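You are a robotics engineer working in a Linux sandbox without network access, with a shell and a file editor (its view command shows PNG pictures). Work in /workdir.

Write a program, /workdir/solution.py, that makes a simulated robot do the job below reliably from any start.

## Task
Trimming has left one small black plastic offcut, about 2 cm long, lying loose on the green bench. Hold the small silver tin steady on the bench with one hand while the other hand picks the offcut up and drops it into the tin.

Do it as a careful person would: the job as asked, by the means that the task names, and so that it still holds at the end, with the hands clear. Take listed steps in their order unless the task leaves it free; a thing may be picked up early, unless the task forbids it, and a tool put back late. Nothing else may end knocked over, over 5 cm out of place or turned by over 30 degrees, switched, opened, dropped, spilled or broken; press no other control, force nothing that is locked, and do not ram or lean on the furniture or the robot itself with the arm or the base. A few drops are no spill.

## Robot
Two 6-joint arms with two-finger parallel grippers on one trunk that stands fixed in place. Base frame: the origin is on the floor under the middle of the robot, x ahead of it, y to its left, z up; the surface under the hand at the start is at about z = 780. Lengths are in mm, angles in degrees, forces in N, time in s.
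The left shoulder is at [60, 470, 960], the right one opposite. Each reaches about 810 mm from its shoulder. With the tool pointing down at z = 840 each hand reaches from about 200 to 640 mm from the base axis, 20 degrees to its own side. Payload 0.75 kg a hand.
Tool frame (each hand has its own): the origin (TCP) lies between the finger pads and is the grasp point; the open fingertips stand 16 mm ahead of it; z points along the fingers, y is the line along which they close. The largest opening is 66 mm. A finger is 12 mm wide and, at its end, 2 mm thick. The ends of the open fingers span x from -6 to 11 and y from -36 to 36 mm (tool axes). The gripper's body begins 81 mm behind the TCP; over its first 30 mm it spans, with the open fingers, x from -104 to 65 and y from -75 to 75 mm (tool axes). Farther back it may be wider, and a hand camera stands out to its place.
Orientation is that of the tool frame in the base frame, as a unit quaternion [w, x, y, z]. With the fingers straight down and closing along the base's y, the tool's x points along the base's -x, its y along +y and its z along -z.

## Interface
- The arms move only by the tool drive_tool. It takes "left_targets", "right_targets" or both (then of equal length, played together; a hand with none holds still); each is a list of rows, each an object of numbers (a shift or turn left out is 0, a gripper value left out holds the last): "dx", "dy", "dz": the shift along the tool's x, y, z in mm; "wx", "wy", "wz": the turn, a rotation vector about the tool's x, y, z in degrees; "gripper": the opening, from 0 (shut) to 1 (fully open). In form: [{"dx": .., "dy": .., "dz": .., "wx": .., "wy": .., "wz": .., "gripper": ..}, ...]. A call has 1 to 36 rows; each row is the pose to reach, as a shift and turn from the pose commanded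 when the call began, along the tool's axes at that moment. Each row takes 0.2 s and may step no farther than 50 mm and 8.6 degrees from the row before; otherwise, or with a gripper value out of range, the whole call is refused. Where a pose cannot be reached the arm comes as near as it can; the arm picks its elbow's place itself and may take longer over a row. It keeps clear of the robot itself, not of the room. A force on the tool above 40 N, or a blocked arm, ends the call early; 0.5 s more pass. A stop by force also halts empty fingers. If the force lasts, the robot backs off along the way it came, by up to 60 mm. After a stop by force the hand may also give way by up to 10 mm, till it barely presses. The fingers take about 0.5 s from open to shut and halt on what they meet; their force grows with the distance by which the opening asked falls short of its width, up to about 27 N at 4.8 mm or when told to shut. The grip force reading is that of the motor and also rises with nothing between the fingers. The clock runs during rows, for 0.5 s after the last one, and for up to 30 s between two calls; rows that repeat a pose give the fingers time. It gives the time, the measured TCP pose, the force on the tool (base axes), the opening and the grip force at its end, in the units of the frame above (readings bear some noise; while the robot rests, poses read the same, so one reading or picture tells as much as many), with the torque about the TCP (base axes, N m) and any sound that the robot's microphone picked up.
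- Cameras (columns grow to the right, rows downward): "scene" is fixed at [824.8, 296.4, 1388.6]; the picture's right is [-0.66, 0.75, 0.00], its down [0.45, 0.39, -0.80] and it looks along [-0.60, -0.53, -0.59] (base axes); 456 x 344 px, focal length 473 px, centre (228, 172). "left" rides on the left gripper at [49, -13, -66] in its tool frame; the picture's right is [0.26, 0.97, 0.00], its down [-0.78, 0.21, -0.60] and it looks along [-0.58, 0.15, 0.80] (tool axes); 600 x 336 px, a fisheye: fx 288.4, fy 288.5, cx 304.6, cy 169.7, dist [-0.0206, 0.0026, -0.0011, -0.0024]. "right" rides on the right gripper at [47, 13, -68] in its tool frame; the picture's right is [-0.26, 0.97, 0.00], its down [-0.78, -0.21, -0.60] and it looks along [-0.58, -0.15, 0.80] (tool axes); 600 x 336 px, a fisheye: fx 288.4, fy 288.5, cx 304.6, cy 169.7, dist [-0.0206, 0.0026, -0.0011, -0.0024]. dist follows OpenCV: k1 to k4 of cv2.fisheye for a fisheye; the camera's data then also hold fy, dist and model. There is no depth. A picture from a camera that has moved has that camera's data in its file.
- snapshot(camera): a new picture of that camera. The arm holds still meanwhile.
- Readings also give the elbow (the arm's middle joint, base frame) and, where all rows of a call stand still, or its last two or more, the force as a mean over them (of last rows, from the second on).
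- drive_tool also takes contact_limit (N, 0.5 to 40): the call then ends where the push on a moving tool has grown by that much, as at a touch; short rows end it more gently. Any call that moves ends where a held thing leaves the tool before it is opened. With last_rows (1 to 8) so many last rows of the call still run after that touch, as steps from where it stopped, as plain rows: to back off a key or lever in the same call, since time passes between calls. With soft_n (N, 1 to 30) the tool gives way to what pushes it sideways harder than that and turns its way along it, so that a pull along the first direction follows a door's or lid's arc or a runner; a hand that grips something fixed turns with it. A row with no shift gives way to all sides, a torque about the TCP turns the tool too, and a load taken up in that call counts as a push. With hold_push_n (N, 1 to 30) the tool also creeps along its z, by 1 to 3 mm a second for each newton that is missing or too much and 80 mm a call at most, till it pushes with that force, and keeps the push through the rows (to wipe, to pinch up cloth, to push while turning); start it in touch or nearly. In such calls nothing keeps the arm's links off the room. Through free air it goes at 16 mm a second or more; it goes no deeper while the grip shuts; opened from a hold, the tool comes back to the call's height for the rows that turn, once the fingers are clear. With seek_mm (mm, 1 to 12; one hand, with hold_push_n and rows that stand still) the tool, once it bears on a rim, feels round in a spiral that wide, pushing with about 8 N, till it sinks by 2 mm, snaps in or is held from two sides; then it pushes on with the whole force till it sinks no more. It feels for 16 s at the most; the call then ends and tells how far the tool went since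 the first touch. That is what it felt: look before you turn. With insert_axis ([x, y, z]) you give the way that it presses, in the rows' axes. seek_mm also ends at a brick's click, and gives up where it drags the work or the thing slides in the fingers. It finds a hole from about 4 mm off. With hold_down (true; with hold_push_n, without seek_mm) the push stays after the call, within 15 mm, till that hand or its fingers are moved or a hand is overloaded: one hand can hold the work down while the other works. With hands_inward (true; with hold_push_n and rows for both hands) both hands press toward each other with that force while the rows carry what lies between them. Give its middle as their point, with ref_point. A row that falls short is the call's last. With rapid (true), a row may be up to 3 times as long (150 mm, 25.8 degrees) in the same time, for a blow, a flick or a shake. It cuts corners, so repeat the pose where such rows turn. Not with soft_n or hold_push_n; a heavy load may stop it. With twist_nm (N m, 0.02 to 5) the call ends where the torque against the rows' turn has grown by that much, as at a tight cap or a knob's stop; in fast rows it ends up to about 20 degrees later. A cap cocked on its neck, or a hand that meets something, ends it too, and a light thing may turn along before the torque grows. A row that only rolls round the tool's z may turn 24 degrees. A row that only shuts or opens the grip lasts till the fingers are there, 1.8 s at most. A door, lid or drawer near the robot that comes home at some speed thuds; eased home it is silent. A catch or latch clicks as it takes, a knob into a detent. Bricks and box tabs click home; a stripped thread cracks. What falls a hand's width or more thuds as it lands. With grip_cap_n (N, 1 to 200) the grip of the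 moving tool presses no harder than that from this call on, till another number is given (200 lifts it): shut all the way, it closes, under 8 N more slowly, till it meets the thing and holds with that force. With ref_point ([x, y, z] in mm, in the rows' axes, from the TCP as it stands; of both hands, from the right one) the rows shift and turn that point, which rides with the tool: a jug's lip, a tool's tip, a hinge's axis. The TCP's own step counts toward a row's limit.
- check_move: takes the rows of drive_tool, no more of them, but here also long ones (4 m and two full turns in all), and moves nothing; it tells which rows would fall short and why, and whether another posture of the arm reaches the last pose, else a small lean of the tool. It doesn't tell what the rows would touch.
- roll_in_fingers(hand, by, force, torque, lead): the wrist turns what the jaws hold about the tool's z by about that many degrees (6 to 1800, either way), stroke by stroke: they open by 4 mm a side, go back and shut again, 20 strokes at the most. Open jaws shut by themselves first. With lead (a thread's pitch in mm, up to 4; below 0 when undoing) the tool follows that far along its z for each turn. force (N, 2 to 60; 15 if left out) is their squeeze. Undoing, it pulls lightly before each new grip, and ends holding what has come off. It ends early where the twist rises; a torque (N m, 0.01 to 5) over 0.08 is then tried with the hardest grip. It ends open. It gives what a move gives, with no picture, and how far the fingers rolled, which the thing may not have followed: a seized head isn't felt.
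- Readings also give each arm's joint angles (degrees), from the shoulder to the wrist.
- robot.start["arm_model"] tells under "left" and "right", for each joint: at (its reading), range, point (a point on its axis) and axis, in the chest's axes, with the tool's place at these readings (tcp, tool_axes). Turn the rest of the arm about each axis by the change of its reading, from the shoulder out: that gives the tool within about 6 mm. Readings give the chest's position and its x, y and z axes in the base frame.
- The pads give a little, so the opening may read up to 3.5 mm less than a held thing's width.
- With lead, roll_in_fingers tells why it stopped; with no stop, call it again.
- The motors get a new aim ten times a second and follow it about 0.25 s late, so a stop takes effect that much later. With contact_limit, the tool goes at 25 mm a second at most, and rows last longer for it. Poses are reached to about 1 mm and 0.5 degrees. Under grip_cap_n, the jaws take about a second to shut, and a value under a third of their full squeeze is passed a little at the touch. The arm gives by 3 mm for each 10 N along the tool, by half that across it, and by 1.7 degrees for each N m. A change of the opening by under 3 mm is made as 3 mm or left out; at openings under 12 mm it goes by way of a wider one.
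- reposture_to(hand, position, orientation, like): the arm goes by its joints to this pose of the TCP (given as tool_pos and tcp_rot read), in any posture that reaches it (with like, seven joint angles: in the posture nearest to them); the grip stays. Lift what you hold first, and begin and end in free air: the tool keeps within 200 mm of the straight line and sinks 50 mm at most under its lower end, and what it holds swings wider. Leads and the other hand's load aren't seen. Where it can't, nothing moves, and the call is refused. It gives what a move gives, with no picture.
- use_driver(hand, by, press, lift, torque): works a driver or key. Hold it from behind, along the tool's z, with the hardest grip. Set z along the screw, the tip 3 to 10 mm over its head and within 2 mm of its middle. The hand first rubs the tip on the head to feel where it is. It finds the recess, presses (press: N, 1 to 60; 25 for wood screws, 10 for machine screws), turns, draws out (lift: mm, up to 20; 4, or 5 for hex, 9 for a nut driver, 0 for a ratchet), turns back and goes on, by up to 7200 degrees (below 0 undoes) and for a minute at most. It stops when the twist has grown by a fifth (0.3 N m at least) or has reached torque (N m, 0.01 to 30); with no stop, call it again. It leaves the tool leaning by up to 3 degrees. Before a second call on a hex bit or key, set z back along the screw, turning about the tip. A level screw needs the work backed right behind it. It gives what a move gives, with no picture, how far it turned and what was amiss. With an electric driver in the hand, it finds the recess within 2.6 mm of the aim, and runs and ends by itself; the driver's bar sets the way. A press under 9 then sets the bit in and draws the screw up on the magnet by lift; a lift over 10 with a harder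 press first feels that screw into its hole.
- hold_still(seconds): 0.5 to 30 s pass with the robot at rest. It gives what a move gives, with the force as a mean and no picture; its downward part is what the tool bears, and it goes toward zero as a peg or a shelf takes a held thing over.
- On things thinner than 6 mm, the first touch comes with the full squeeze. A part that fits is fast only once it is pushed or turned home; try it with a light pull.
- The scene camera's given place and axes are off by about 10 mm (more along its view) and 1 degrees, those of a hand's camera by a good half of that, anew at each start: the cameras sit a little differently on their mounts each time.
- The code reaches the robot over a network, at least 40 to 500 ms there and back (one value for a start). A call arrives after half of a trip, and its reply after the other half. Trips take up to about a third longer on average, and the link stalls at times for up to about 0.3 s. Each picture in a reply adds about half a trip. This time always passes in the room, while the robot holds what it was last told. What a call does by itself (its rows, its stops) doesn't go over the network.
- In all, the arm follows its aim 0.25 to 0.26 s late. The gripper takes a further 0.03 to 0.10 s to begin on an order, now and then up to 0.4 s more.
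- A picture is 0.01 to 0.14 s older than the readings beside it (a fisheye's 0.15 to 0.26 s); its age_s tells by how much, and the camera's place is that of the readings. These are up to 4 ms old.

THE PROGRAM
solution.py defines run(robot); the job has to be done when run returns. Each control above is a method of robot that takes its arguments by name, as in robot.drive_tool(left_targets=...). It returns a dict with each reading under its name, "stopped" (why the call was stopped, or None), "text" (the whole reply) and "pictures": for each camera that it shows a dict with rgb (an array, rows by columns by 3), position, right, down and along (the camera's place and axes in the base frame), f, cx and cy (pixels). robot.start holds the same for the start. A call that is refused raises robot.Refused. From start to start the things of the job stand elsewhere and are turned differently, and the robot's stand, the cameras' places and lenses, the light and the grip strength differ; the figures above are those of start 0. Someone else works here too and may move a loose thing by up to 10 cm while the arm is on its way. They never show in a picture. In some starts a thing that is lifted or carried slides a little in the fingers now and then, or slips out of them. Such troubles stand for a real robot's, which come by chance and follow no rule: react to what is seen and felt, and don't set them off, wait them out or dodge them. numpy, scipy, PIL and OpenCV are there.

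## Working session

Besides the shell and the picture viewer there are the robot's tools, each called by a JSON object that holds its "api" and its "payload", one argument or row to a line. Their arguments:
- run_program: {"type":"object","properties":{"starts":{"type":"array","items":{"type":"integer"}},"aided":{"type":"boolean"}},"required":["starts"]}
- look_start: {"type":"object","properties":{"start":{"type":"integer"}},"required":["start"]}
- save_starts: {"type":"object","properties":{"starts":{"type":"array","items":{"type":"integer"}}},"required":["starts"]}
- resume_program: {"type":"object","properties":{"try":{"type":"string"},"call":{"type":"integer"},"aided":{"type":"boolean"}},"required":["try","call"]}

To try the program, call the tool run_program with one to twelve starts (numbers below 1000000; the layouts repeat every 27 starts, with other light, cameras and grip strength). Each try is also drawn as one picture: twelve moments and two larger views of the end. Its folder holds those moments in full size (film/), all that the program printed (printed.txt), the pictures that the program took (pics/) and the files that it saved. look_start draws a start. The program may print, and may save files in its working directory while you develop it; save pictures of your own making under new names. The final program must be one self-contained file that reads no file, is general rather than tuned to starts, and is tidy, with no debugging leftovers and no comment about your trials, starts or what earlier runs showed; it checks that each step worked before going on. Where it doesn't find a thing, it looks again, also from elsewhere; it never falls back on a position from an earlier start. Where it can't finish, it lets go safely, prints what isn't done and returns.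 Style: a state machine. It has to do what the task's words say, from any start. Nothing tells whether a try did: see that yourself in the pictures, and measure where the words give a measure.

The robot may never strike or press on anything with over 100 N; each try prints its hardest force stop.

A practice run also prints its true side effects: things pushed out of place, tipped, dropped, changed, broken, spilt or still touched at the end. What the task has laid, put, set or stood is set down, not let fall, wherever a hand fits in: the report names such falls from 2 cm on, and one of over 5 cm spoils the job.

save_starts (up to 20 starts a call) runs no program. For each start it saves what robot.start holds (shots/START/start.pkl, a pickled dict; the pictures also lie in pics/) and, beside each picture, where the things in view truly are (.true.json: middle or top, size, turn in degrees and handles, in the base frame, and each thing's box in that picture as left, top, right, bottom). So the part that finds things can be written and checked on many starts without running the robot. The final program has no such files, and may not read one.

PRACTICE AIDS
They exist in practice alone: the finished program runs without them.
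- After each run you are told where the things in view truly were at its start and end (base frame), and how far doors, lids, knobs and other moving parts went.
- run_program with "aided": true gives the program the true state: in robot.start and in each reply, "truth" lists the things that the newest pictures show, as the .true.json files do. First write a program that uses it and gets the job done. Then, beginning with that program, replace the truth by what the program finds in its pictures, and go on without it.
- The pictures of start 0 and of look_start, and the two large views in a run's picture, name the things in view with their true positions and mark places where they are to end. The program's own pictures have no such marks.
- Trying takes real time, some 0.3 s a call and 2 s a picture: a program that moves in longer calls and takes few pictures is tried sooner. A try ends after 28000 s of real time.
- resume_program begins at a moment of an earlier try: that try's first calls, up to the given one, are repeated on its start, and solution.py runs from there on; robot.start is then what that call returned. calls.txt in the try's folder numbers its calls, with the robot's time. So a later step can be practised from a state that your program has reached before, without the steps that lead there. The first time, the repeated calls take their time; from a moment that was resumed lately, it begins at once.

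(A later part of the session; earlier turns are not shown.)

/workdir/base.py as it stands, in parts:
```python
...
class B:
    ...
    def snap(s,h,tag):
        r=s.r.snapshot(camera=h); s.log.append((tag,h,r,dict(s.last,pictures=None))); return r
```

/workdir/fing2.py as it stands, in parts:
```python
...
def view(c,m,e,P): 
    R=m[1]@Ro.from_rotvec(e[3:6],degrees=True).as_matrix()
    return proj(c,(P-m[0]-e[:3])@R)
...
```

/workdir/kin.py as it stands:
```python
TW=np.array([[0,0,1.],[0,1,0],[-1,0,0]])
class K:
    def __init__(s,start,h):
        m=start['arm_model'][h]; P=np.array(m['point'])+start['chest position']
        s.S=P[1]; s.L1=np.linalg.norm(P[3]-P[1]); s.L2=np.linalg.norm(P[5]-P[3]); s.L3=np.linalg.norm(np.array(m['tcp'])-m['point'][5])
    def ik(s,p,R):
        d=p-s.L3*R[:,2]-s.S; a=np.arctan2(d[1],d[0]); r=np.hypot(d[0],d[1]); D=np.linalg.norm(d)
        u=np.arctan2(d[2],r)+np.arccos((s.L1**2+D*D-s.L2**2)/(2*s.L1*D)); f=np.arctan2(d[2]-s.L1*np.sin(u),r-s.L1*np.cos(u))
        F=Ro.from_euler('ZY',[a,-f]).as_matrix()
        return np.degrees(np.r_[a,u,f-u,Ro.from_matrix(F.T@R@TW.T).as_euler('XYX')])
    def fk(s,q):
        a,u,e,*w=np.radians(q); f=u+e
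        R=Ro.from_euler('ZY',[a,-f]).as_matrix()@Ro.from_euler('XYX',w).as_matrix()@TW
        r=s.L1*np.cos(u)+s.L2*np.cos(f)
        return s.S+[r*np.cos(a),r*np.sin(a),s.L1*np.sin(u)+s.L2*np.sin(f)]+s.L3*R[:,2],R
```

View /tmp/a.png

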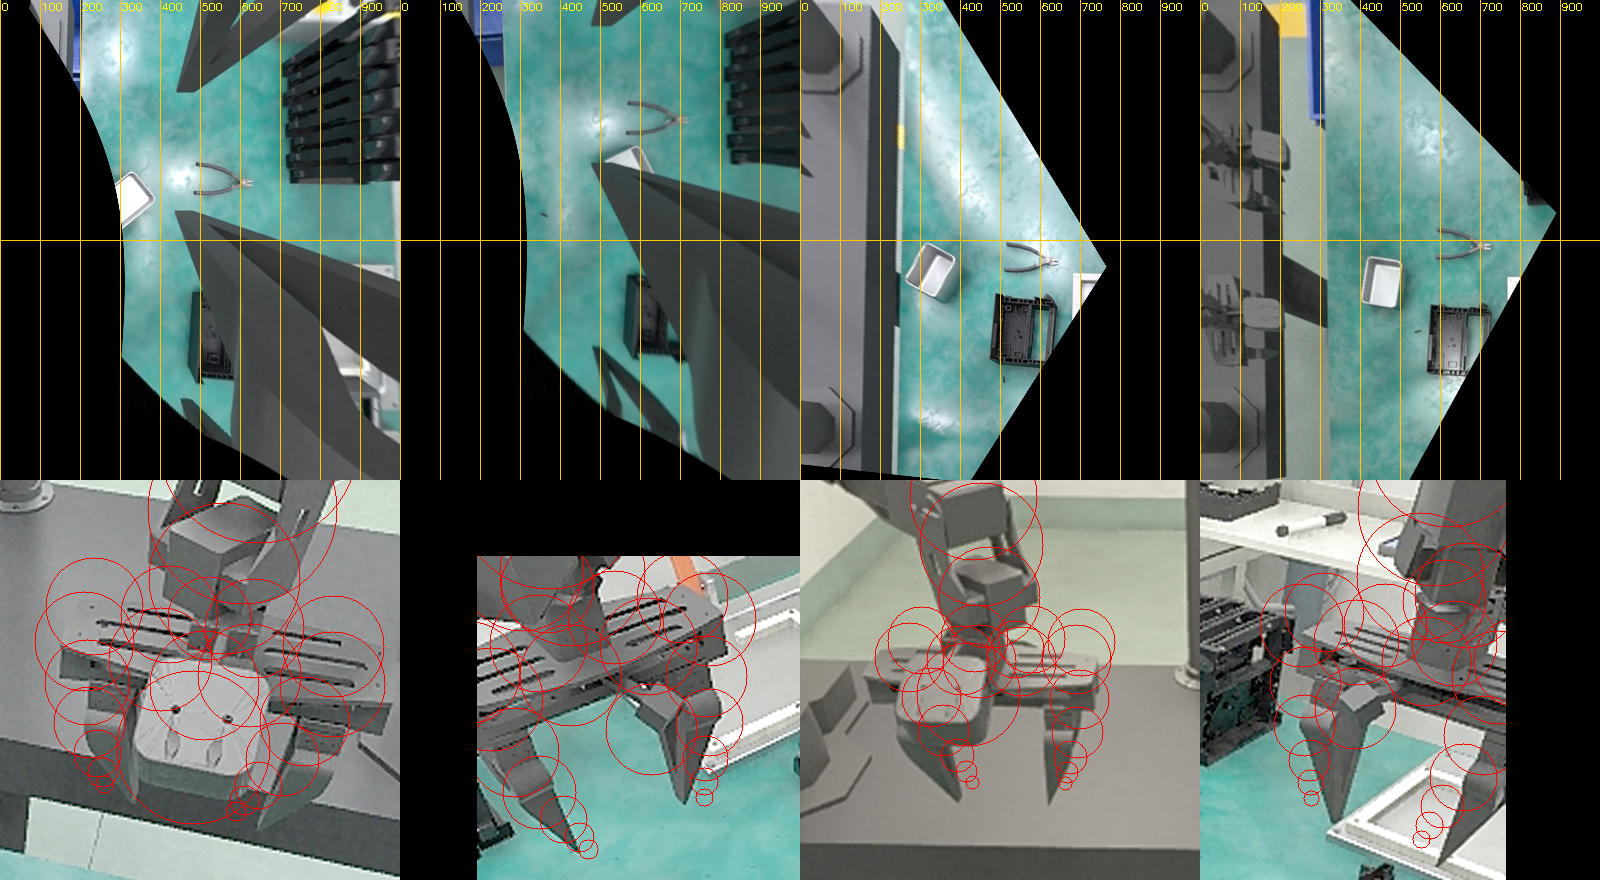

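```bash
cd /workdir; mkdir -p src; cat > src/1_head.py <<'E'
"""Hold the tin with one hand while the other picks the offcut up and drops it in.

One hand pinches a wall of the tin and leans away from it. The other takes the
offcut off the bench with its fingertips and lets it go just over the tin's
floor. Which hand does what, and in which pose, is planned from the pictures.

Lengths are in mm, angles in degrees, places in the base frame.
"""
from collections import namedtuple
from itertools import product

import cv2
import numpy as np
from scipy.ndimage import map_coordinates
from scipy.optimize import least_squares
from scipy.spatial.distance import cdist
from scipy.spatial.transform import Rotation

HANDS = ("left", "right")
UP = np.array([0.0, 0.0, 1.0])

# The bench and the things of the job.
BENCH_Z = 780.0
AREA_X, AREA_Y = (190.0, 690.0), (-500.0, 500.0)  # the part of the bench that is searched
TIN_HALF = np.array([60.0, 45.0])  # outer half length and half width
TIN_CORNER = 12.0
RIM_Z = BENCH_Z + 35.0
OFFCUT_Z = BENCH_Z + 2.7
CLUTTER_Z = BENCH_Z + 40.0  # dark things on the bench are taken to be this tall

# The robot.
FULL_OPENING = 66.0
TIP_X, TIP_Z, TIP_HALF_WIDTH = 3.6, 17.5, 5.0  # the fingers' end, in the tool frame
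STAND_X, STAND_Z = 165.0, 835.0  # upper front edge of the robot's stand

Pose = namedtuple("Pose", "p axes")
Thing = namedtuple("Thing", "xy yaw score")


def heading(yaw):
    return np.array([np.cos(np.radians(yaw)), np.sin(np.radians(yaw))])


def turn(axis, degrees):
    c, s = np.cos(np.radians(degrees)), np.sin(np.radians(degrees))
    return np.array({"x": [[1, 0, 0], [0, c, -s], [0, s, c]],
                     "y": [[c, 0, s], [0, 1, 0], [-s, 0, c]],
                     "z": [[c, -s, 0], [s, c, 0], [0, 0, 1]]}[axis])


def facing(yaw, lean=0.0, roll=0.0):
    """Tool axes with the fingers down, then swung forward toward yaw by lean."""
    return turn("z", yaw) @ turn("y", 180.0 - lean) @ turn("z", roll)


def shifted(pose, shift):
    return Pose(pose.p + shift, pose.axes)


def backed_off(pose, distance):
    return shifted(pose, -distance * pose.axes[:, 2])


def at_height(xy, z):
    xy = np.asarray(xy, float)
    return np.concatenate([xy, np.full(xy.shape[:-1] + (1,), z)], -1)


def on_thing(thing, local):
    """Base-frame xy of points given in a thing's own axes."""
    return thing.xy + np.asarray(local) @ turn("z", thing.yaw)[:2, :2].T


def outside_tin(tin, xy):
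    """Distance of points from the tin's outline, negative inside."""
    local = np.abs((xy - tin.xy) @ turn("z", tin.yaw)[:2, :2]) - TIN_HALF + TIN_CORNER
    return np.linalg.norm(np.maximum(local, 0), axis=-1) + np.minimum(local.max(-1), 0) - TIN_CORNER


def difference(a, b):
    """How far and by what angle two sightings of a two-ended thing differ."""
    return np.linalg.norm(a.xy - b.xy), abs((a.yaw - b.yaw + 90) % 180 - 90)


E
cat > src/2_see.py <<'E'
# ---------------------------------------------------------------- seeing

def project(picture, points):
    """Pixels of points given in the camera's own axes."""
    x, y, z = np.moveaxis(points, -1, 0)
    radius = np.hypot(x, y) + 1e-9
    if "dist" in picture:
        angle = np.minimum(np.arctan2(radius, z), 1.4)
        scale = angle * np.polyval(np.r_[picture["dist"][::-1], 1.0], angle ** 2) / radius
    else:
        scale = 1.0 / np.maximum(z, 1e-3)
    return np.stack([picture["cx"] + picture["f"] * x * scale,
                     picture["cy"] + picture.get("fy", picture["f"]) * y * scale], -1)


def camera_pose(picture):
    axes = np.stack([picture["right"], picture["down"], picture["along"]], 1)
    return Pose(np.asarray(picture["position"], float), Rotation.from_matrix(axes).as_matrix())


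def sample(image, pixels):
    return map_coordinates(image, [pixels[..., 1], pixels[..., 0]], order=1, mode="nearest")


def grid(xs, ys, step):
    """Bench points whose array indices run along x, then y."""
    return np.stack(np.meshgrid(np.arange(*xs, step), np.arange(*ys, step), indexing="ij"), -1)


def steepest_rise(profiles, offsets):
    """Where each profile rises fastest, and whether that is a true peak."""
    slope = np.gradient(profiles, offsets, axis=1)
    best = slope.argmax(1)
    return offsets[best], np.where((best > 0) & (best < len(offsets) - 1), slope.max(1), 0.0)


class View:
    """A picture and the pose of its camera."""

    def __init__(self, picture, pose):
        self.picture, self.pose = picture, pose
        self.rgb = picture["rgb"].astype(np.float32)

    def pixels(self, points):
        return project(self.picture, (points - self.pose.p) @ self.pose.axes)

    def shows(self, pixels):
        height, width = self.rgb.shape[:2]
        return ((pixels >= 1) & (pixels <= [width - 2, height - 2])).all(-1)

    def from_above(self, points, z):
        """The colours of a grid of points at height z; black where out of view."""
        pixels = self.pixels(at_height(points, z))
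        colours = cv2.remap(self.rgb, pixels.astype(np.float32), None, cv2.INTER_LINEAR)
        return colours * self.shows(pixels)[..., None]


def finger_outline(opening):
    """Points and tangents of the fingertips' outline as the hand's own camera sees it."""
    corners = np.array([[14.0, 12.8, -10.0], [8.6, 1.7, 16.5], [8.6, 0.0, 16.5],
                        [-1.3, 0.0, 16.5], [-10.4, 2.4, -10.0]]) + [0, opening / 2, 0]
    points, tangents, sides = [], [], []
    for side in (-1, 1):
        line = corners * [1, side, 1]
        for a, b, count in zip(line, line[1:], (12, 1, 8, 12)):
            points += [a + (b - a) * (i + 0.5) / count for i in range(count)]
            tangents += [(b - a) / np.linalg.norm(b - a)] * count
            sides += [side] * count
    return np.array(points), np.array(tangents), np.array(sides)


def fit_mount(pictures, given, opening):
    """The camera's true pose in the tool frame, from where its pictures show the fingers.

    The fingers stay dark in every picture while the background changes, so the
    brightest value of each pixel gives their clean silhouette. Returns the pose
    and the share of the outline that fits.
    """
    lens = pictures[0]
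    bright = np.max([p["rgb"].max(2) for p in pictures], 0).astype(np.float32)
    points, tangents, sides = finger_outline(opening)

    def mount(error):
        return Pose(given.p + given.axes @ error[:3],
                    given.axes @ Rotation.from_rotvec(error[3:], degrees=True).as_matrix())

    def pixels(error, where=points):
        pose = mount(error)
        return project(lens, (where - pose.p) @ pose.axes)

    def normals(error):
        along = pixels(error, points + 0.1 * tangents) - pixels(error)
        along /= np.linalg.norm(along, axis=1, keepdims=True)
        return along[:, ::-1] * [-1, 1] * sides[:, None]

    across, depth = np.arange(-18.0, 18.1, 1.5), np.arange(-32.0, 32.1, 2.0)
    shifts = np.array(list(product(across, across, depth)))
    tried = project(lens, (points - given.p) @ given.axes - shifts[:, None])
    level = np.log(cv2.GaussianBlur(bright, (0, 0), 1.5) + 10)
    out = 4 * normals(np.zeros(6))
    contrast = np.clip(sample(level, tried + out) - sample(level, tried - out), -0.5, 0.7)
    error = np.r_[shifts[contrast.mean(1).argmax()], 0.0, 0.0, 0.0]

    smooth = cv2.GaussianBlur(bright, (0, 0), 0.7)
    for reach in (7, 4, 3):
        here, out = pixels(error), normals(error)
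        offsets = np.arange(-reach, reach + 0.01, 0.25)
        found, slope = steepest_rise(sample(smooth, here[:, None] + offsets[:, None] * out[:, None]), offsets)
        edges, good = here + found[:, None] * out, slope > 5

        def misfit(e):
            return ((pixels(e) - edges) * out).sum(1)[good]

        error = least_squares(lambda e: np.r_[misfit(e), e / [6, 6, 12, 0.5, 0.5, 0.5]],
                              error, loss="soft_l1").x
    return mount(error), (np.abs(misfit(error)) < 1.2).sum() / len(points)


def tin_outline():
    """Points on the straight parts of the rim, and their outward normals, in the tin's axes."""
    points, normals = [], []
    for axis, sign in product((0, 1), (-1, 1)):
        normal, reach = sign * np.eye(2)[axis], TIN_HALF[1 - axis] - TIN_CORNER - 1
        for offset in np.linspace(-reach, reach, int(reach / 2)):
            points.append(normal * TIN_HALF + offset * normal[::-1])
            normals.append(normal)
    return np.array(points), np.array(normals)


def guess_tin(view):
    """The best match for a bright rim round a grey inside, anywhere in the area."""
    step = 2.0
    points = grid((AREA_X[0] - 40, AREA_X[1] + 40), AREA_Y, step)
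    red, green, _ = cv2.split(view.from_above(points, RIM_Z))
    grey = (np.clip((red / (green + 1) - 0.72) / 0.12, 0, 1) * np.clip((red - 50) / 30, 0, 1))
    rim = cv2.dilate(red, np.ones((3, 3), np.uint8))
    in_view = cv2.erode((green > 0).astype(np.uint8), np.ones((3, 3), np.uint8))

    def moved(image, shift):
        matrix = np.array([[1, 0, -shift[1] / step], [0, 1, -shift[0] / step]])
        return cv2.warpAffine(image, matrix, image.shape[::-1])

    def total(image, corners, filled):
        kernel = np.zeros((81, 81), np.float32)
        cells = np.round(np.asarray(corners)[:, ::-1] / step + 40).astype(np.int32)
        cv2.fillConvexPoly(kernel, cells, 1.0) if filled else cv2.polylines(kernel, [cells], False, 1.0)
        return cv2.filter2D(image, -1, kernel / kernel.sum(), borderType=cv2.BORDER_CONSTANT)

    best = Thing(np.zeros(2), 0.0, -1.0)
    for yaw in np.arange(0.0, 180.0, 5.0):
        axes, edge = turn("z", yaw)[:2, :2], 0.0
        for axis, sign in product((0, 1), (-1, 1)):
            normal = sign * axes[:, axis]
            beyond = moved(red, 5.5 * normal)
            drop = np.clip((rim - beyond - 18) / 30, 0, 1) * np.clip((rim - 70) / 30, 0, 1)
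            drop *= moved(in_view, 5.5 * normal) * np.clip((beyond - moved(red, 11 * normal) < 200), 0, 1)
            middle = normal * (TIN_HALF[axis] - 1.5)
            half = axes[:, 1 - axis] * (TIN_HALF[1 - axis] - TIN_CORNER)
            edge = edge + total(drop, [middle - half, middle + half], False) / 4
        inside = (TIN_HALF - 5) * np.array([[1, 1], [1, -1], [-1, -1], [-1, 1]]) @ axes.T
        score = np.sqrt(np.maximum(edge * total(grey, inside, True), 0))
        cell = np.unravel_index(score.argmax(), score.shape)
        if score[cell] > best.score:
            best = Thing(points[cell], yaw, float(score[cell]))
    return best


def fit_tin(view, tin):
    """Fit the rim's outer edge near a guess. The score is the share of the rim that fits."""
    points, normals = tin_outline()
    red = cv2.GaussianBlur(view.rgb[..., 0], (0, 0), 0.6)
    for reach in (7.0, 4.0, 3.0):
        inward = -normals @ turn("z", tin.yaw)[:2, :2].T
        offsets = np.arange(-reach, reach + 0.01, 0.25)
        here = on_thing(tin, points)
        pixels = view.pixels(at_height(here[:, None] + offsets[:, None] * inward[:, None], RIM_Z - 1))
        found, slope = steepest_rise(sample(red, pixels), offsets)
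        edges, good = here + found[:, None] * inward, (slope > 7) & view.shows(pixels).all(1)

        def misfit(x):
            trial = Thing(tin.xy + x[:2], tin.yaw + x[2], 0.0)
            return ((on_thing(trial, points + x[3] * normals) - edges) * inward).sum(1)

        x = least_squares(lambda x: np.r_[misfit(x)[good], x * [0.02, 0.02, 0.02, 1.5]],
                          np.zeros(4), loss="cauchy").x
        fits = good & (np.abs(misfit(x)) < 1.5)
        both_ways = all((fits & (normals[:, axis] != 0)).sum() >= 6 for axis in (0, 1))
        tin = Thing(tin.xy + x[:2], tin.yaw + x[2], fits.mean() * both_ways)
    return tin


def find_tin(view):
    """The tin in a view, or None."""
    guess = guess_tin(view)
    if guess.score < 0.5:
        return None
    tin = fit_tin(view, guess)
    return tin if tin.score > 0.4 else None


def find_offcuts(view, tin):
    """Small dark bars that lie by themselves on the bench or in the tin, the likeliest first."""
    points = grid(AREA_X, AREA_Y, 1.0)
    colours = cv2.GaussianBlur(view.from_above(points, OFFCUT_Z), (0, 0), 0.7)
    level = colours[..., 1]
    ground = cv2.morphologyEx(level, cv2.MORPH_CLOSE, cv2.getStructuringElement(cv2.MORPH_ELLIPSE, (17, 17)))
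    ratio = (level + 1) / (ground + 1)
    count, labels, boxes, _ = cv2.connectedComponentsWithStats(((ratio < 0.68) & (ground > 45)).astype(np.uint8))
    found = []
    for label in range(1, count):
        left, top, width, height, area = boxes[label]
        if area < 20 or max(width, height) > 36:
            continue
        window = np.s_[max(top - 10, 0):top + height + 10, max(left - 10, 0):left + width + 10]
        blob = labels[window] == label
        darkness = np.percentile(ratio[window][blob], 15)
        core = blob & (ratio[window] < (1 + darkness) / 2)
        xy = points[window][core]
        spread, axes = np.linalg.eigh(np.cov(xy.T))
        thickness, length = np.sqrt(12 * np.maximum(spread, 0))
        distance = cv2.distanceTransform((~blob).astype(np.uint8), cv2.DIST_L2, 3)
        ring = colours[window][(distance > 3) & (distance < 9)]
        alone = np.mean(ring[:, 1] > 1.25 * np.median(level[window][core]) + 6)
        green = np.mean(ring[:, 1] > 1.04 * ring[:, 0])
        in_tin = tin is not None and outside_tin(tin, xy.mean(0)) < 0
        likeness = np.exp(-((length - 18.5) / 7) ** 2 - ((thickness - 6) / 4.5) ** 2)
        if alone > 0.9 and (in_tin or green > 0.4) and likeness > 0.3 and length > 1.5 * thickness:
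            yaw = np.degrees(np.arctan2(axes[1, 1], axes[0, 1]))
            found.append(Thing(xy.mean(0), yaw, likeness * min(1.0, (1 - darkness) / 0.55)))
    return sorted(found, key=lambda thing: -thing.score)


E
cat > tp.py <<'E'
import pickle,json,time,sys
exec(open('src/1_head.py').read()+open('src/2_see.py').read())
np.set_printoptions(precision=1,suppress=True,linewidth=200)
def tool(d,h):
    q=d[h+'_tcp_rot'];return Pose(np.array(d[h+'_tool_pos']),Rotation.from_quat(list(q[1:])+[q[0]]).as_matrix())
for s in map(int,sys.argv[1:]) if len(sys.argv)>1 else range(27):
    d=pickle.load(open(f'shots/{s}/start.pkl','rb')); T={}
    for c in ('scene','left','right'):
        for t in json.load(open(f'shots/{s}/pics/000_{c}.true.json'))['things']: T[t['name']]=t
    tt=Thing(np.array(T['offcut tin']['centre'][:2]),T['offcut tin']['yaw'],1)
    o=T.get('plastic offcut',dict(centre=[540,-228],yaw=0)); to=Thing(np.array(o['centre'][:2]),o['yaw'],1)
    line=f'{s:2d}'
    for c in ('scene','left','right'):
        p=d['pictures'][c]; pose=camera_pose(p); q=0
        if c!='scene':
            t=tool(d,c); m,q=fit_mount([p],Pose(t.axes.T@(pose.p-t.p),t.axes.T@pose.axes),d[c+'_width'])
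            pose=Pose(t.p+t.axes@m.p,t.axes@m.axes)
        v=View(p,pose); t0=time.time(); g=guess_tin(v); f=fit_tin(v,g); t1=time.time(); oc=find_offcuts(v,tt); t2=time.time()
        line+=f' |{c[0]} {q:.2f} T {g.score:.2f} {f.score:.2f} %3.0f %2.0f'%difference(f,tt)+' O '+','.join('%.2f:%.0f/%.0f'%(x.score,*difference(x,to)) for x in oc).ljust(12)
    print(line)
print(t1-t0,t2-t1)
E
python tp.py
```

```text
 0 |s 0.00 T 0.99 1.00  16 90 O 0.97:14/3    |l 1.00 T 0.71 0.67  18 89 O 0.85:552/19  |r 1.00 T 0.67 0.55  35 88 O 0.89:21/1   
 1 |s 0.00 T 1.00 0.99  16 89 O 0.96:21/3,0.53:410/27,0.38:447/70 |l 1.00 T 0.63 0.59  16 90 O 0.32:377/4   |r 0.85 T 0.76 0.41 411 42 O             
 2 |s 0.00 T 0.99 0.91  26 88 O 0.94:22/1    |l 1.00 T 0.52 0.00 124 84 O              |r 0.95 T 0.36 0.00 269 76 O             
 3 |s 0.00 T 1.00 0.96  21 90 O 0.89:20/2    |l 1.00 T 0.94 0.82  29 87 O              |r 1.00 T 0.85 0.68   8 89 O 0.93:4/3    
 4 |s 0.00 T 0.85 0.79  20 89 O 0.99:22/2    |l 1.00 T 0.89 0.81  19 89 O 0.87:22/0    |r 0.89 T 1.00 0.85  20 87 O             
 5 |s 0.00 T 1.00 1.00  18 89 O 0.99:22/1    |l 0.97 T 0.86 0.69  15 83 O              |r 1.00 T 0.69 0.47 319 56 O 0.92:19/1,0.40:256/34
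 6 |s 0.00 T 0.98 0.99  21 89 O 0.84:24/17   |l 1.00 T 0.53 0.63  10 89 O              |r 0.95 T 0.67 0.00  23 89 O 0.89:13/17  
 7 |s 0.00 T 0.99 0.77  14 89 O 0.94:19/2    |l 0.94 T 0.89 0.88  11 85 O              |r 0.80 T 0.77 0.44 380 64 O 0.91:42/1,0.49:81/69
 8 |s 0.00 T 0.98 0.90  27 90 O 0.92:18/1    |l 1.00 T 0.64 0.59  17 90 O 0.82:27/1    |r 0.92 T 0.52 0.33  18 89 O 0.93:22/1   
 9 |s 0.00 T 1.00 1.00  11 90 O 0.91:15/1    |l 1.00 T 0.84 0.76   4 88 O 0.98:10/4,0.92:355/42 |r 1.00 T 0.45 0.00 501 81 O 0.97:7/1    
10 |s 0.00 T 0.97 0.99  18 89 O 0.93:19/2    |l 0.95 T 0.80 0.00  14 89 O 0.88:24/2    |r 0.88 T 1.00 0.79   9 86 O 0.90:10/4   
11 |s 0.00 T 0.96 0.92  10 89 O 0.92:3/1     |l 1.00 T 0.66 0.38 376 36 O              |r 0.94 T 0.78 0.72  13 87 O             
12 |s 0.00 T 0.99 1.00  10 89 O 0.92:7/0     |l 1.00 T 0.81 0.64   9 89 O              |r 0.47 T 0.38 0.40  32 86 O 0.77:286/15,0.41:260/72
13 |s 0.00 T 1.00 0.87  22 89 O 0.97:22/1    |l 1.00 T 0.58 0.00  11 83 O 0.98:7/4,0.39:593/54,0.33:202/37 |r 1.00 T 0.48 0.00  23 87 O 0.94:10/3   
14 |s 0.00 T 0.95 1.00   5 89 O 0.99:8/1,0.45:498/74 |l 1.00 T 0.77 0.37   6 75 O 0.94:22/1    |r 0.98 T 0.54 0.00 463  2 O 0.99:1/1    
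15 |s 0.00 T 0.97 0.88  15 90 O 0.90:13/1    |l 1.00 T 0.86 0.81   6 85 O 0.99:14/6,0.49:282/38,0.31:434/15 |r 1.00 T 0.80 0.17  29 89 O 0.94:25/1   
16 |s 0.00 T 0.94 0.86  19 89 O 0.95:11/1    |l 1.00 T 0.89 0.79  34 89 O              |r 1.00 T 0.57 0.38 550  2 O 0.78:241/41,0.32:245/30
17 |s 0.00 T 0.93 0.90  28 89 O 0.94:33/1    |l 1.00 T 0.48 0.00 406 17 O              |r 0.79 T 0.76 0.54 430 46 O 0.58:324/67 
18 |s 0.00 T 0.91 0.86  27 88 O 0.96:27/1    |l 1.00 T 0.91 0.94  24 89 O 0.81:41/3    |r 1.00 T 0.55 0.23 429 30 O 0.95:6/2    
19 |s 0.00 T 0.85 0.53  41 90 O 0.87:42/0    |l 1.00 T 0.88 0.87   4 89 O 0.80:15/10   |r 1.00 T 0.71 0.00  21 86 O 1.00:18/2   
20 |s 0.00 T 1.00 1.00  15 89 O 0.89:15/2    |l 1.00 T 0.40 0.00  93 89 O 0.83:22/2    |r 0.89 T 0.40 0.00 560 66 O             
21 |s 0.00 T 1.00 1.00  10 90 O 0.95:6/1     |l 0.98 T 0.86 0.78  16 88 O 0.99:23/1    |r 0.91 T 0.86 0.78  19 87 O             
22 |s 0.00 T 0.99 1.00  12 89 O 0.96:7/2     |l 0.98 T 0.98 1.00   6 90 O 0.94:8/1,0.33:378/3 |r 1.00 T 1.00 1.00  10 88 O 0.94:8/2    
23 |s 0.00 T 0.96 0.88  15 89 O 0.93:15/2    |l 0.98 T 0.67 0.58   4 90 O              |r 0.97 T 0.80 0.74   3 89 O             
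24 |s 0.00 T 0.98 0.99   8 90 O 0.88:3/1     |l 1.00 T 0.69 0.00  38 90 O 0.98:17/1    |r 1.00 T 0.86 0.68  28 88 O 0.96:15/4   
25 |s 0.00 T 0.99 0.94  15 90 O 0.89:12/1    |l 1.00 T 0.86 0.79  12 88 O 0.95:14/2    |r 0.92 T 0.33 0.00 249 49 O 0.96:16/2   
26 |s 0.00 T 0.98 1.00  10 89 O 0.96:13/0    |l 1.00 T 0.83 0.73   9 85 O 0.93:19/3    |r 1.00 T 0.57 0.00  25 89 O 0.93:18/0   
1.32631516456604 0.05779290199279785
```

```bash
cd /workdir; cat > tp2.py <<'E'
import pickle,json,time,sys
exec(open('src/1_head.py').read()+open('src/2_see.py').read())
np.set_printoptions(precision=1,suppress=True,linewidth=200)
def tool(d,h):
    q=d[h+'_tcp_rot'];return Pose(np.array(d[h+'_tool_pos']),Rotation.from_quat(list(q[1:])+[q[0]]).as_matrix())
for s,c in ((3,'left'),(4,'left'),(4,'right'),(10,'right'),(18,'left'),(16,'left'),(21,'left'),(22,'left'),(22,'right'),(24,'right')):
    d=pickle.load(open(f'shots/{s}/start.pkl','rb')); T={t['name']:t for t in json.load(open(f'shots/{s}/pics/000_{c}.true.json'))['things']}
    tt=Thing(np.array(T['offcut tin']['centre'][:2]),T['offcut tin']['yaw']+90,1)
    p=d['pictures'][c]; pose=camera_pose(p); t=tool(d,c); giv=Pose(t.axes.T@(pose.p-t.p),t.axes.T@pose.axes)
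    m,q=fit_mount([p],giv,d[c+'_width'])
    line=f'{s} {c} {giv.axes.T@(m.p-giv.p)} {Rotation.from_matrix(giv.axes.T@m.axes).as_rotvec(degrees=True)}'
    for po in (pose,Pose(t.p+t.axes@m.p,t.axes@m.axes)):
        v=View(p,po); f=fit_tin(v,guess_tin(v)); line+=f' | {f.xy-tt.xy} {(f.yaw-tt.yaw+90)%180-90:.1f} {f.score:.2f}'
    print(line,T['offcut tin']['box'])
L=pickle.load(open('runs/003_start5/log.pkl','rb'))
for tag,c,r,d in L:
    if c=='scene': continue
    p=r['pictures'][c]; pose=camera_pose(p); t=tool(d,c); giv=Pose(t.axes.T@(pose.p-t.p),t.axes.T@pose.axes)
    if d[c+'_width']>60: m,q=fit_mount([p],giv,d[c+'_width'])
    line=f'{tag} {c} {giv.axes.T@(m.p-giv.p)} {Rotation.from_matrix(giv.axes.T@m.axes).as_rotvec(degrees=True)}'
    for po in (pose,Pose(t.p+t.axes@m.p,t.axes@m.axes)):
        v=View(p,po)
        if c=='left': f=fit_tin(v,guess_tin(v)); line+=f' | {t.axes[:2,:2].T@(f.xy-[437,87])} {f.yaw-54:.1f} {f.score:.2f}'
        else:
            o=find_offcuts(v,None)
            if o: line+=f' | {t.axes[:2,:2].T@(o[0].xy-[386,-68])} {o[0].yaw:.1f}'
    print(line)
E
python tp2.py
```

```text
3 left [-0.3  3.1 -5.5] [0.4 0.1 0. ] | [20.9 21.5] 2.8 0.69 | [19.4 21.1] 2.7 0.82 [174, 30, 277, 106]
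4 left [-3.3 -2.   8.8] [-0.2  0.2 -0.2] | [-20.9 -11.1] 0.5 0.77 | [-17.   -7.9] 0.8 0.81 [84, -24, 206, 90]
4 right [-4.1 -7.5 -6.9] [0.4 0.1 0.1] | [  1.8 -18. ] 3.6 0.74 | [-10.  -17.3] 3.1 0.85 [431, -6, 555, 138]
10 right [ 0.  -5.8 -6.6] [ 0.2  0.1 -0.1] | [11.   4.7] -4.3 0.79 | [1.8 8.7] -4.1 0.79 [447, 2, 565, 107]
18 left [ -1.3   8.  -21.1] [-0.4 -0.   0.4] | [-23.8   7.9] -0.8 0.00 | [-23.9   3.8] -1.1 0.94 [209, -3, 307, 101]
16 left [ 2.3  4.9 18.4] [-0.2  0.7  0.1] | [ 11.2 -31.3] 0.8 0.22 | [ 26.5 -21.4] 0.6 0.79 [215, 99, 303, 200]
21 left [-7.7 -1.8 -4.9] [0.4 0.1 0. ] | [-8.7 -1.7] -1.8 0.79 | [-12.3 -10.8] -1.8 0.78 [160, 34, 269, 136]
22 left [-5.5 -3.7 -5.8] [-0.1  0.  -0.4] | [-3.2  8.6] -0.4 0.99 | [-6.2  0.8] -0.1 1.00 [194, 12, 314, 106]
22 right [-2.  -3.6 -7.8] [ 0.3 -0.1  0.1] | [15.1 -8.1] -1.7 1.00 | [ 7.8 -5.9] -2.0 1.00 [421, 24, 522, 133]
24 right [ -2.6   2.1 -11. ] [ 0.   0.1 -0.5] | [32.4  5.6] -2.1 0.67 | [26.7  9.9] -1.9 0.68 [435, -31, 543, 84]
yaw right [-1.6 -3.7 -6. ] [0.3 0.  0.4] | [ 0.5 -1.2] 89.2 | [ 7.7 -0.2] 87.3
yaw right [-1.  -3.2 -6. ] [0.2 0.1 0.6] | [-1.6  2.8] 88.1 | [4.7 4.3] 88.9
yaw right [-0.8 -3.9 -5.4] [ 0.2 -0.   0.6] | [-10.3   1.9] 90.1 | [-4.2  3.5] 89.4
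yaw right [-1.2 -4.  -5.4] [0.2 0.2 0.5] | [-6.   4.3] 88.0 | [-0.3  5.7] 88.3
g right [-1.2 -4.1 -5.5] [0.3 0.2 0.6] | [-6.1  4.3] 87.9 | [0.2 6. ] 86.9
g right [-1.1 -3.9 -5.5] [0.3 0.1 0.5] | [-5.8  4.2] 88.0 | [0.2 5.6] 88.3
g right [-1.  -3.9 -5.7] [0.3 0.1 0.5] | [-6.   4.1] 89.2 | [0.2 5.7] 87.5
low right [-1.3 -3.6 -6. ] [0.4 0.2 0.5] | [-5.6  3.4] 88.2 | [1.  4.6] 87.8
low right [-1.5 -3.3 -5.9] [0.3 0.2 0.5] | [-3.3  1.1] 88.2 | [2.  1.4] 87.8
touch right [-1.4 -4.  -5.9] [0.3 0.  0.5] | [-3.3  1. ] 89.1 | [2.9 1.3] 87.2
shut right [-1.4 -4.1 -5.6] [0.2 0.1 0.5]
lift right [-1.1 -4.2 -5. ] [ 0.2 -0.   0.6] | [ -94.3 -265.2] 177.0 | [ -85.  -264.2] 176.4
after right [-1.2 -4.8 -4.5] [0.3 0.1 0.6] | [-6.2  1.7] 89.8 | [0.9 3.4] 90.6
tin left [-1.7  1.5  0.8] [-0.4  0.1 -0.1] | [ 6.  -3.2] 5.1 0.81 | [ 2.6 -3.8] 5.2 0.83
tin left [-1.6  2.2  1.9] [-0.4  0.   0. ] | [10.9  1.6] 5.7 0.72 | [6.5 1.2] 5.7 0.74
tin left [-1.8  3.   1.7] [-0.6  0.  -0.1] | [ 9.9 -0.6] 5.4 0.78 | [ 4.5 -0.9] 5.5 0.77
g left [-1.3  2.5  2. ] [-0.5  0.1 -0.1] | [ 9.  -0.1] 5.8 0.73 | [ 4.4 -0. ] 6.1 0.77
g left [-1.6  2.5  2. ] [-0.5  0.1 -0.1] | [ 8.9 -0.2] 5.5 0.72 | [ 4.3 -0.4] 5.5 0.72
g left [-1.7  2.2  2. ] [-0.4  0.1 -0.1] | [-462.6 -343.2] 61.8 0.00 | [ 4.1 -0.7] 5.1 0.65
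```

```bash
cd /workdir; cat > tp3.py <<'E'
import pickle,json,time,sys
src=open('src/1_head.py').read()+open('src/2_see.py').read()
exec(src); fm0=fit_mount
exec(src.replace('[6, 6, 12, 0.5, 0.5, 0.5]','[30, 30, 30, 10, 10, 10]').replace('for reach in (7, 4, 3):','for reach in (7, 4, 4,3,3):'))
np.set_printoptions(precision=2,suppress=True,linewidth=200)
def tool(d,h):
    q=d[h+'_tcp_rot'];return Pose(np.array(d[h+'_tool_pos']),Rotation.from_quat(list(q[1:])+[q[0]]).as_matrix())
L=pickle.load(open('runs/003_start5/log.pkl','rb'))
obs=[]
for tag,c,r,d in L:
    if c!='left': continue
    p=r['pictures'][c]; pose=camera_pose(p); t=tool(d,c); giv=Pose(t.axes.T@(pose.p-t.p),t.axes.T@pose.axes)
    m,q=fit_mount([p],giv,d[c+'_width'])
    print('free finger fit',giv.axes.T@(m.p-giv.p),Rotation.from_matrix(giv.axes.T@m.axes).as_rotvec(degrees=True),q)
    if tag=='tin': obs.append((p,t,giv))
for s,c in ((4,'right'),(10,'right'),(18,'left'),(16,'left'),(3,'left')):
    d=pickle.load(open(f'shots/{s}/start.pkl','rb')); p=d['pictures'][c]; pose=camera_pose(p); t=tool(d,c); giv=Pose(t.axes.T@(pose.p-t.p),t.axes.T@pose.axes)
    m,q=fit_mount([p],giv,d[c+'_width']); print(s,c,giv.axes.T@(m.p-giv.p),Rotation.from_matrix(giv.axes.T@m.axes).as_rotvec(degrees=True),q)
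# world fit
tin=Thing(np.array([437,87.]),54.,1); pts,nr=tin_outline()
def pose(e,t,giv):
    m=Pose(giv.p+giv.axes@e[:3],giv.axes@Rotation.from_rotvec(e[3:6],degrees=True).as_matrix()); return Pose(t.p+t.axes@m.p,t.axes@m.axes)
E=[]
for p,t,giv in obs:
    v=View(p,camera_pose(p)); f=fit_tin(v,guess_tin(v)); inw=-nr@turn('z',f.yaw)[:2,:2].T; off=np.arange(-6,6.01,.25); here=on_thing(f,pts)
    px=v.pixels(at_height(here[:,None]+off[:,None]*inw[:,None],814)); fo,sl=steepest_rise(sample(v.rgb[...,0],px),off)
    e=v.pixels(at_height(here+fo[:,None]*inw,814)); tg=v.pixels(at_height(here+fo[:,None]*inw+inw[:,::-1]*[1,-1],814))-e; n=tg[:,::-1]*[1,-1]; n/=np.linalg.norm(n,axis=1)[:,None]
    E.append((e,n,(sl>15)&v.shows(px).all(1),f))
def res(e):
    o=[]
    for (p,t,giv),(ed,n,g,f) in zip(obs,E):
        v=View.__new__(View); v.picture=p; v.pose=pose(e,t,giv)
        o.append(((v.pixels(at_height(on_thing(tin,pts),814))-ed)*n).sum(1)[g])
    return np.concatenate(o)
r=least_squares(res,np.zeros(6),loss='soft_l1'); print('world fit',r.x,np.median(np.abs(r.fun)))
P,T,S=finger_outline(66); p,t,giv=obs[0]
def px(e):
    R=giv.axes@Rotation.from_rotvec(e[3:6],degrees=True).as_matrix(); return project(p,(P-giv.p-giv.axes@e[:3])@R)
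print('finger shift under world fit',(px(r.x)-px(np.zeros(6)))[[0,12,20,32,33,45,53,65]].T)
print('finger shift under finger fit',(px(np.array([-1.7,2.4,1.8,-.45,0,-.1]))-px(np.zeros(6)))[[0,12,20,32,33,45,53,65]].T)
E
python tp3.py
```

```text
free finger fit [-1.99  1.07  0.76] [-0.71  0.26 -0.1 ] 0.9696969696969697
free finger fit [-1.9   1.82  1.9 ] [-0.72  0.19 -0.01] 0.9848484848484849
free finger fit [-1.86  2.69  1.7 ] [-0.79  0.09 -0.15] 1.0
free finger fit [-1.34  2.34  2.07] [-0.61  0.12 -0.13] 1.0
free finger fit [-1.93  2.51  1.79] [-0.43  0.29 -0.16] 1.0
free finger fit [ 51.61  31.42 -31.63] [  4.54 -28.13  16.44] 0.6212121212121212
4 right [-5.1  -7.02 -7.03] [0.74 0.6  0.08] 0.8939393939393939
10 right [-0.73 -5.34 -6.64] [ 0.49  0.47 -0.16] 0.8787878787878788
18 left [ -1.77   7.73 -21.05] [-0.51  0.23  0.43] 1.0
16 left [ 1.73  4.77 18.43] [-0.29  1.04  0.15] 1.0
3 left [-0.61  3.56 -5.47] [0.67 0.29 0.08] 1.0
world fit [-6.36 11.26  0.51  0.92 -0.29  5.55] 1.5530072487780253
finger shift under world fit [[ 16.8   11.81  12.85  19.17  14.77  10.43  13.01  23.51]
 [-28.31 -22.06 -21.31 -25.17 -51.5  -37.48 -35.95 -42.97]]
finger shift under finger fit [[  2.72   3.78   3.41   2.39   7.89   6.16   5.91   7.11]
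 [-14.18 -11.45 -10.71 -10.65 -10.03  -9.35  -8.93  -8.66]]
```

```bash
cd /workdir; cat base.py kin.py > solution.py; cat >> solution.py <<'E'
def turn(axis, degrees): return Ro.from_euler(axis,degrees,degrees=True).as_matrix()
def facing(yaw, lean=0.0, roll=0.0): return turn("z", yaw) @ turn("y", 180.0 - lean) @ turn("z", roll)
def run(robot):
    b=B(robot); b.rep=lambda *a:None
    T={t['name']:t for t in robot.start['truth']}; t=np.array(T['offcut tin']['centre'])+[0,0,18]
    def jm(h,k,p,R):
        q0=k.ik(*b.cmd[h]); q1=k.ik(np.array(p,float),R); p0,R0=b.cmd[h]
        n=int(max(np.abs(q1-q0)/[3,3,3,5,5,6]).round()+2)
        n=int(max(n,np.ceil(Ro.from_matrix(R0.T@R).magnitude()*57.3/5.5)))
        rows=[]
        for i in range(1,n+2):
            p,R=k.fk(q0+(q1-q0)*min(i,n)/n)
            rows.append((p,R))
        for i in range(0,len(rows),36):
            p0,R0=b.cmd[h]
            b.last=robot.drive_tool(**{h+'_targets':[dict(zip(('dx','dy','dz','wx','wy','wz'),map(float,np.r_[R0.T@(p-p0),Ro.from_matrix(R0.T@R).as_rotvec(degrees=True)]))) for p,R in rows[i:i+36]]})
            b.cmd[h]=rows[i:i+36][-1]
            if b.last['stopped']: print(b.last['stopped'])
    ks={h:K(robot.start,h) for h in ('left','right')}
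    for h,sg in (('left',1),('right',-1)): jm(h,ks[h],[250,330*sg,1020],facing(-30*sg))
    for h,sg in (('left',1),('right',-1)):
        k=ks[h]; az=np.degrees(np.arctan2(t[1]-k.S[1],t[0]-k.S[0]))
        for dy,lean,roll,d,x in ((0,0,0,220,60),(0,15,0,130,30),(0,38,0,130,20),(40,30,0,130,20),(-40,30,0,130,20),(0,20,70,130,40),(0,20,140,140,40),(0,20,-70,130,40),(0,20,-140,140,40),(0,10,0,90,30)):
            R=facing(az+dy,lean,roll); p=t-R[:,2]*d+R[:,0]*x
            if np.linalg.norm(p-200*R[:,2]-k.S)>590: continue
            jm(h,k,p,R); b.snap(h,'tin')
        jm(h,k,[250,330*sg,1020],facing(-30*sg))
    pickle.dump((robot.start,b.log),open('log.pkl','wb'))
E
```

```text
(no output)
```

{"api": "run_program", "payload": {
  "starts": [5,3,24,18],
  "aided": true
}}

```text
start 5: the program ran to its end; ended at 104 s after 37 calls; force stops 0; side effects: none; picture: runs/006_start5/film.png
truly, at the start (base frame, mm): offcut tin middle [437.0, 87.0, 797.0], turned -36.0 degrees; plastic offcut middle [386.0, -68.0, 783.0], turned 90.0 degrees; black nipper handle middle [606.0, 75.0, 785.0], turned to 20.0 degrees (shut 0.0, open 20.0); sprue nippers middle [613.0, 33.0, 785.0], turned 6.0 degrees; plastic frame middle [605.0, -193.0, 798.0], turned -94.0 degrees
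truly, at the end (base frame, mm): offcut tin middle [437.0, 87.0, 797.0], turned -36.0 degrees; plastic offcut middle [386.0, -68.0, 783.0], turned 90.0 degrees; plastic frame middle [605.0, -193.0, 798.0], turned -94.0 degrees
truly, parts that move: black nipper handle turns from 0 (shut) to 20 (open) degrees: 20 at the start, 20 to 20 on the way, 20 at the end

start 3: the program ran to its end; ended at 106 s after 44 calls; force stops 0; side effects: none; picture: runs/006_start3/film.png
truly, at the start (base frame, mm): offcut tin middle [354.0, 80.0, 797.0], turned 13.0 degrees; plastic offcut middle [516.0, -60.0, 783.0], turned -87.0 degrees; plastic frame middle [605.0, -193.0, 798.0], turned -94.0 degrees
truly, at the end (base frame, mm): offcut tin middle [354.0, 80.0, 797.0], turned 13.0 degrees; plastic offcut middle [516.0, -60.0, 783.0], turned -87.0 degrees; plastic frame middle [605.0, -193.0, 798.0], turned -94.0 degrees
truly, parts that move: black nipper handle turns from 0 (shut) to 20 (open) degrees: 20 at the start, 20 to 20 on the way, 20 at the end

start 24: the program ran to its end; ended at 129 s after 44 calls; force stops 0; side effects: none; picture: runs/006_start24/film.png
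truly, at the start (base frame, mm): offcut tin middle [316.0, 72.0, 797.0], turned -170.0 degrees; plastic offcut middle [337.0, -196.0, 783.0], turned -89.0 degrees; sprue nippers middle [471.0, 101.0, 785.0], turned 6.0 degrees; black nipper handle middle [464.0, 143.0, 785.0], turned to 20.0 degrees (shut 0.0, open 20.0); plastic frame middle [605.0, -193.0, 798.0], turned -94.0 degrees
truly, at the end (base frame, mm): offcut tin middle [316.0, 72.0, 797.0], turned -170.0 degrees; plastic offcut middle [337.0, -196.0, 783.0], turned -89.0 degrees; black nipper handle middle [464.0, 143.0, 785.0], turned to 20.0 degrees (shut 0.0, open 20.0); sprue nippers middle [471.0, 101.0, 785.0], turned 6.0 degrees; plastic frame middle [605.0, -193.0, 798.0], turned -94.0 degrees
truly, parts that move: black nipper handle turns from 0 (shut) to 20 (open) degrees: 20 at the start, 20 to 20 on the way, 20 at the end

start 18: the program ran to its end; ended at 104 s after 44 calls; force stops 0; side effects: none; picture: runs/006_start18/film.png
truly, at the start (base frame, mm): offcut tin middle [324.0, 84.0, 797.0], turned 121.0 degrees; plastic offcut middle [425.0, -204.0, 783.0], turned -63.0 degrees; plastic frame middle [605.0, -193.0, 798.0], turned -94.0 degrees; sprue nippers middle [516.0, 102.0, 785.0], turned 6.0 degrees; black nipper handle middle [509.0, 143.0, 785.0], turned to 20.0 degrees (shut 0.0, open 20.0)
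truly, at the end (base frame, mm): offcut tin middle [324.0, 84.0, 797.0], turned 121.0 degrees; plastic offcut middle [425.0, -204.0, 783.0], turned -63.0 degrees; black nipper handle middle [509.0, 143.0, 785.0], turned to 20.0 degrees (shut 0.0, open 20.0); sprue nippers middle [516.0, 102.0, 785.0], turned 6.0 degrees; plastic frame middle [605.0, -193.0, 798.0], turned -94.0 degrees
truly, parts that move: black nipper handle turns from 0 (shut) to 20 (open) degrees: 20 at the start, 20 to 20 on the way, 20 at the end
```

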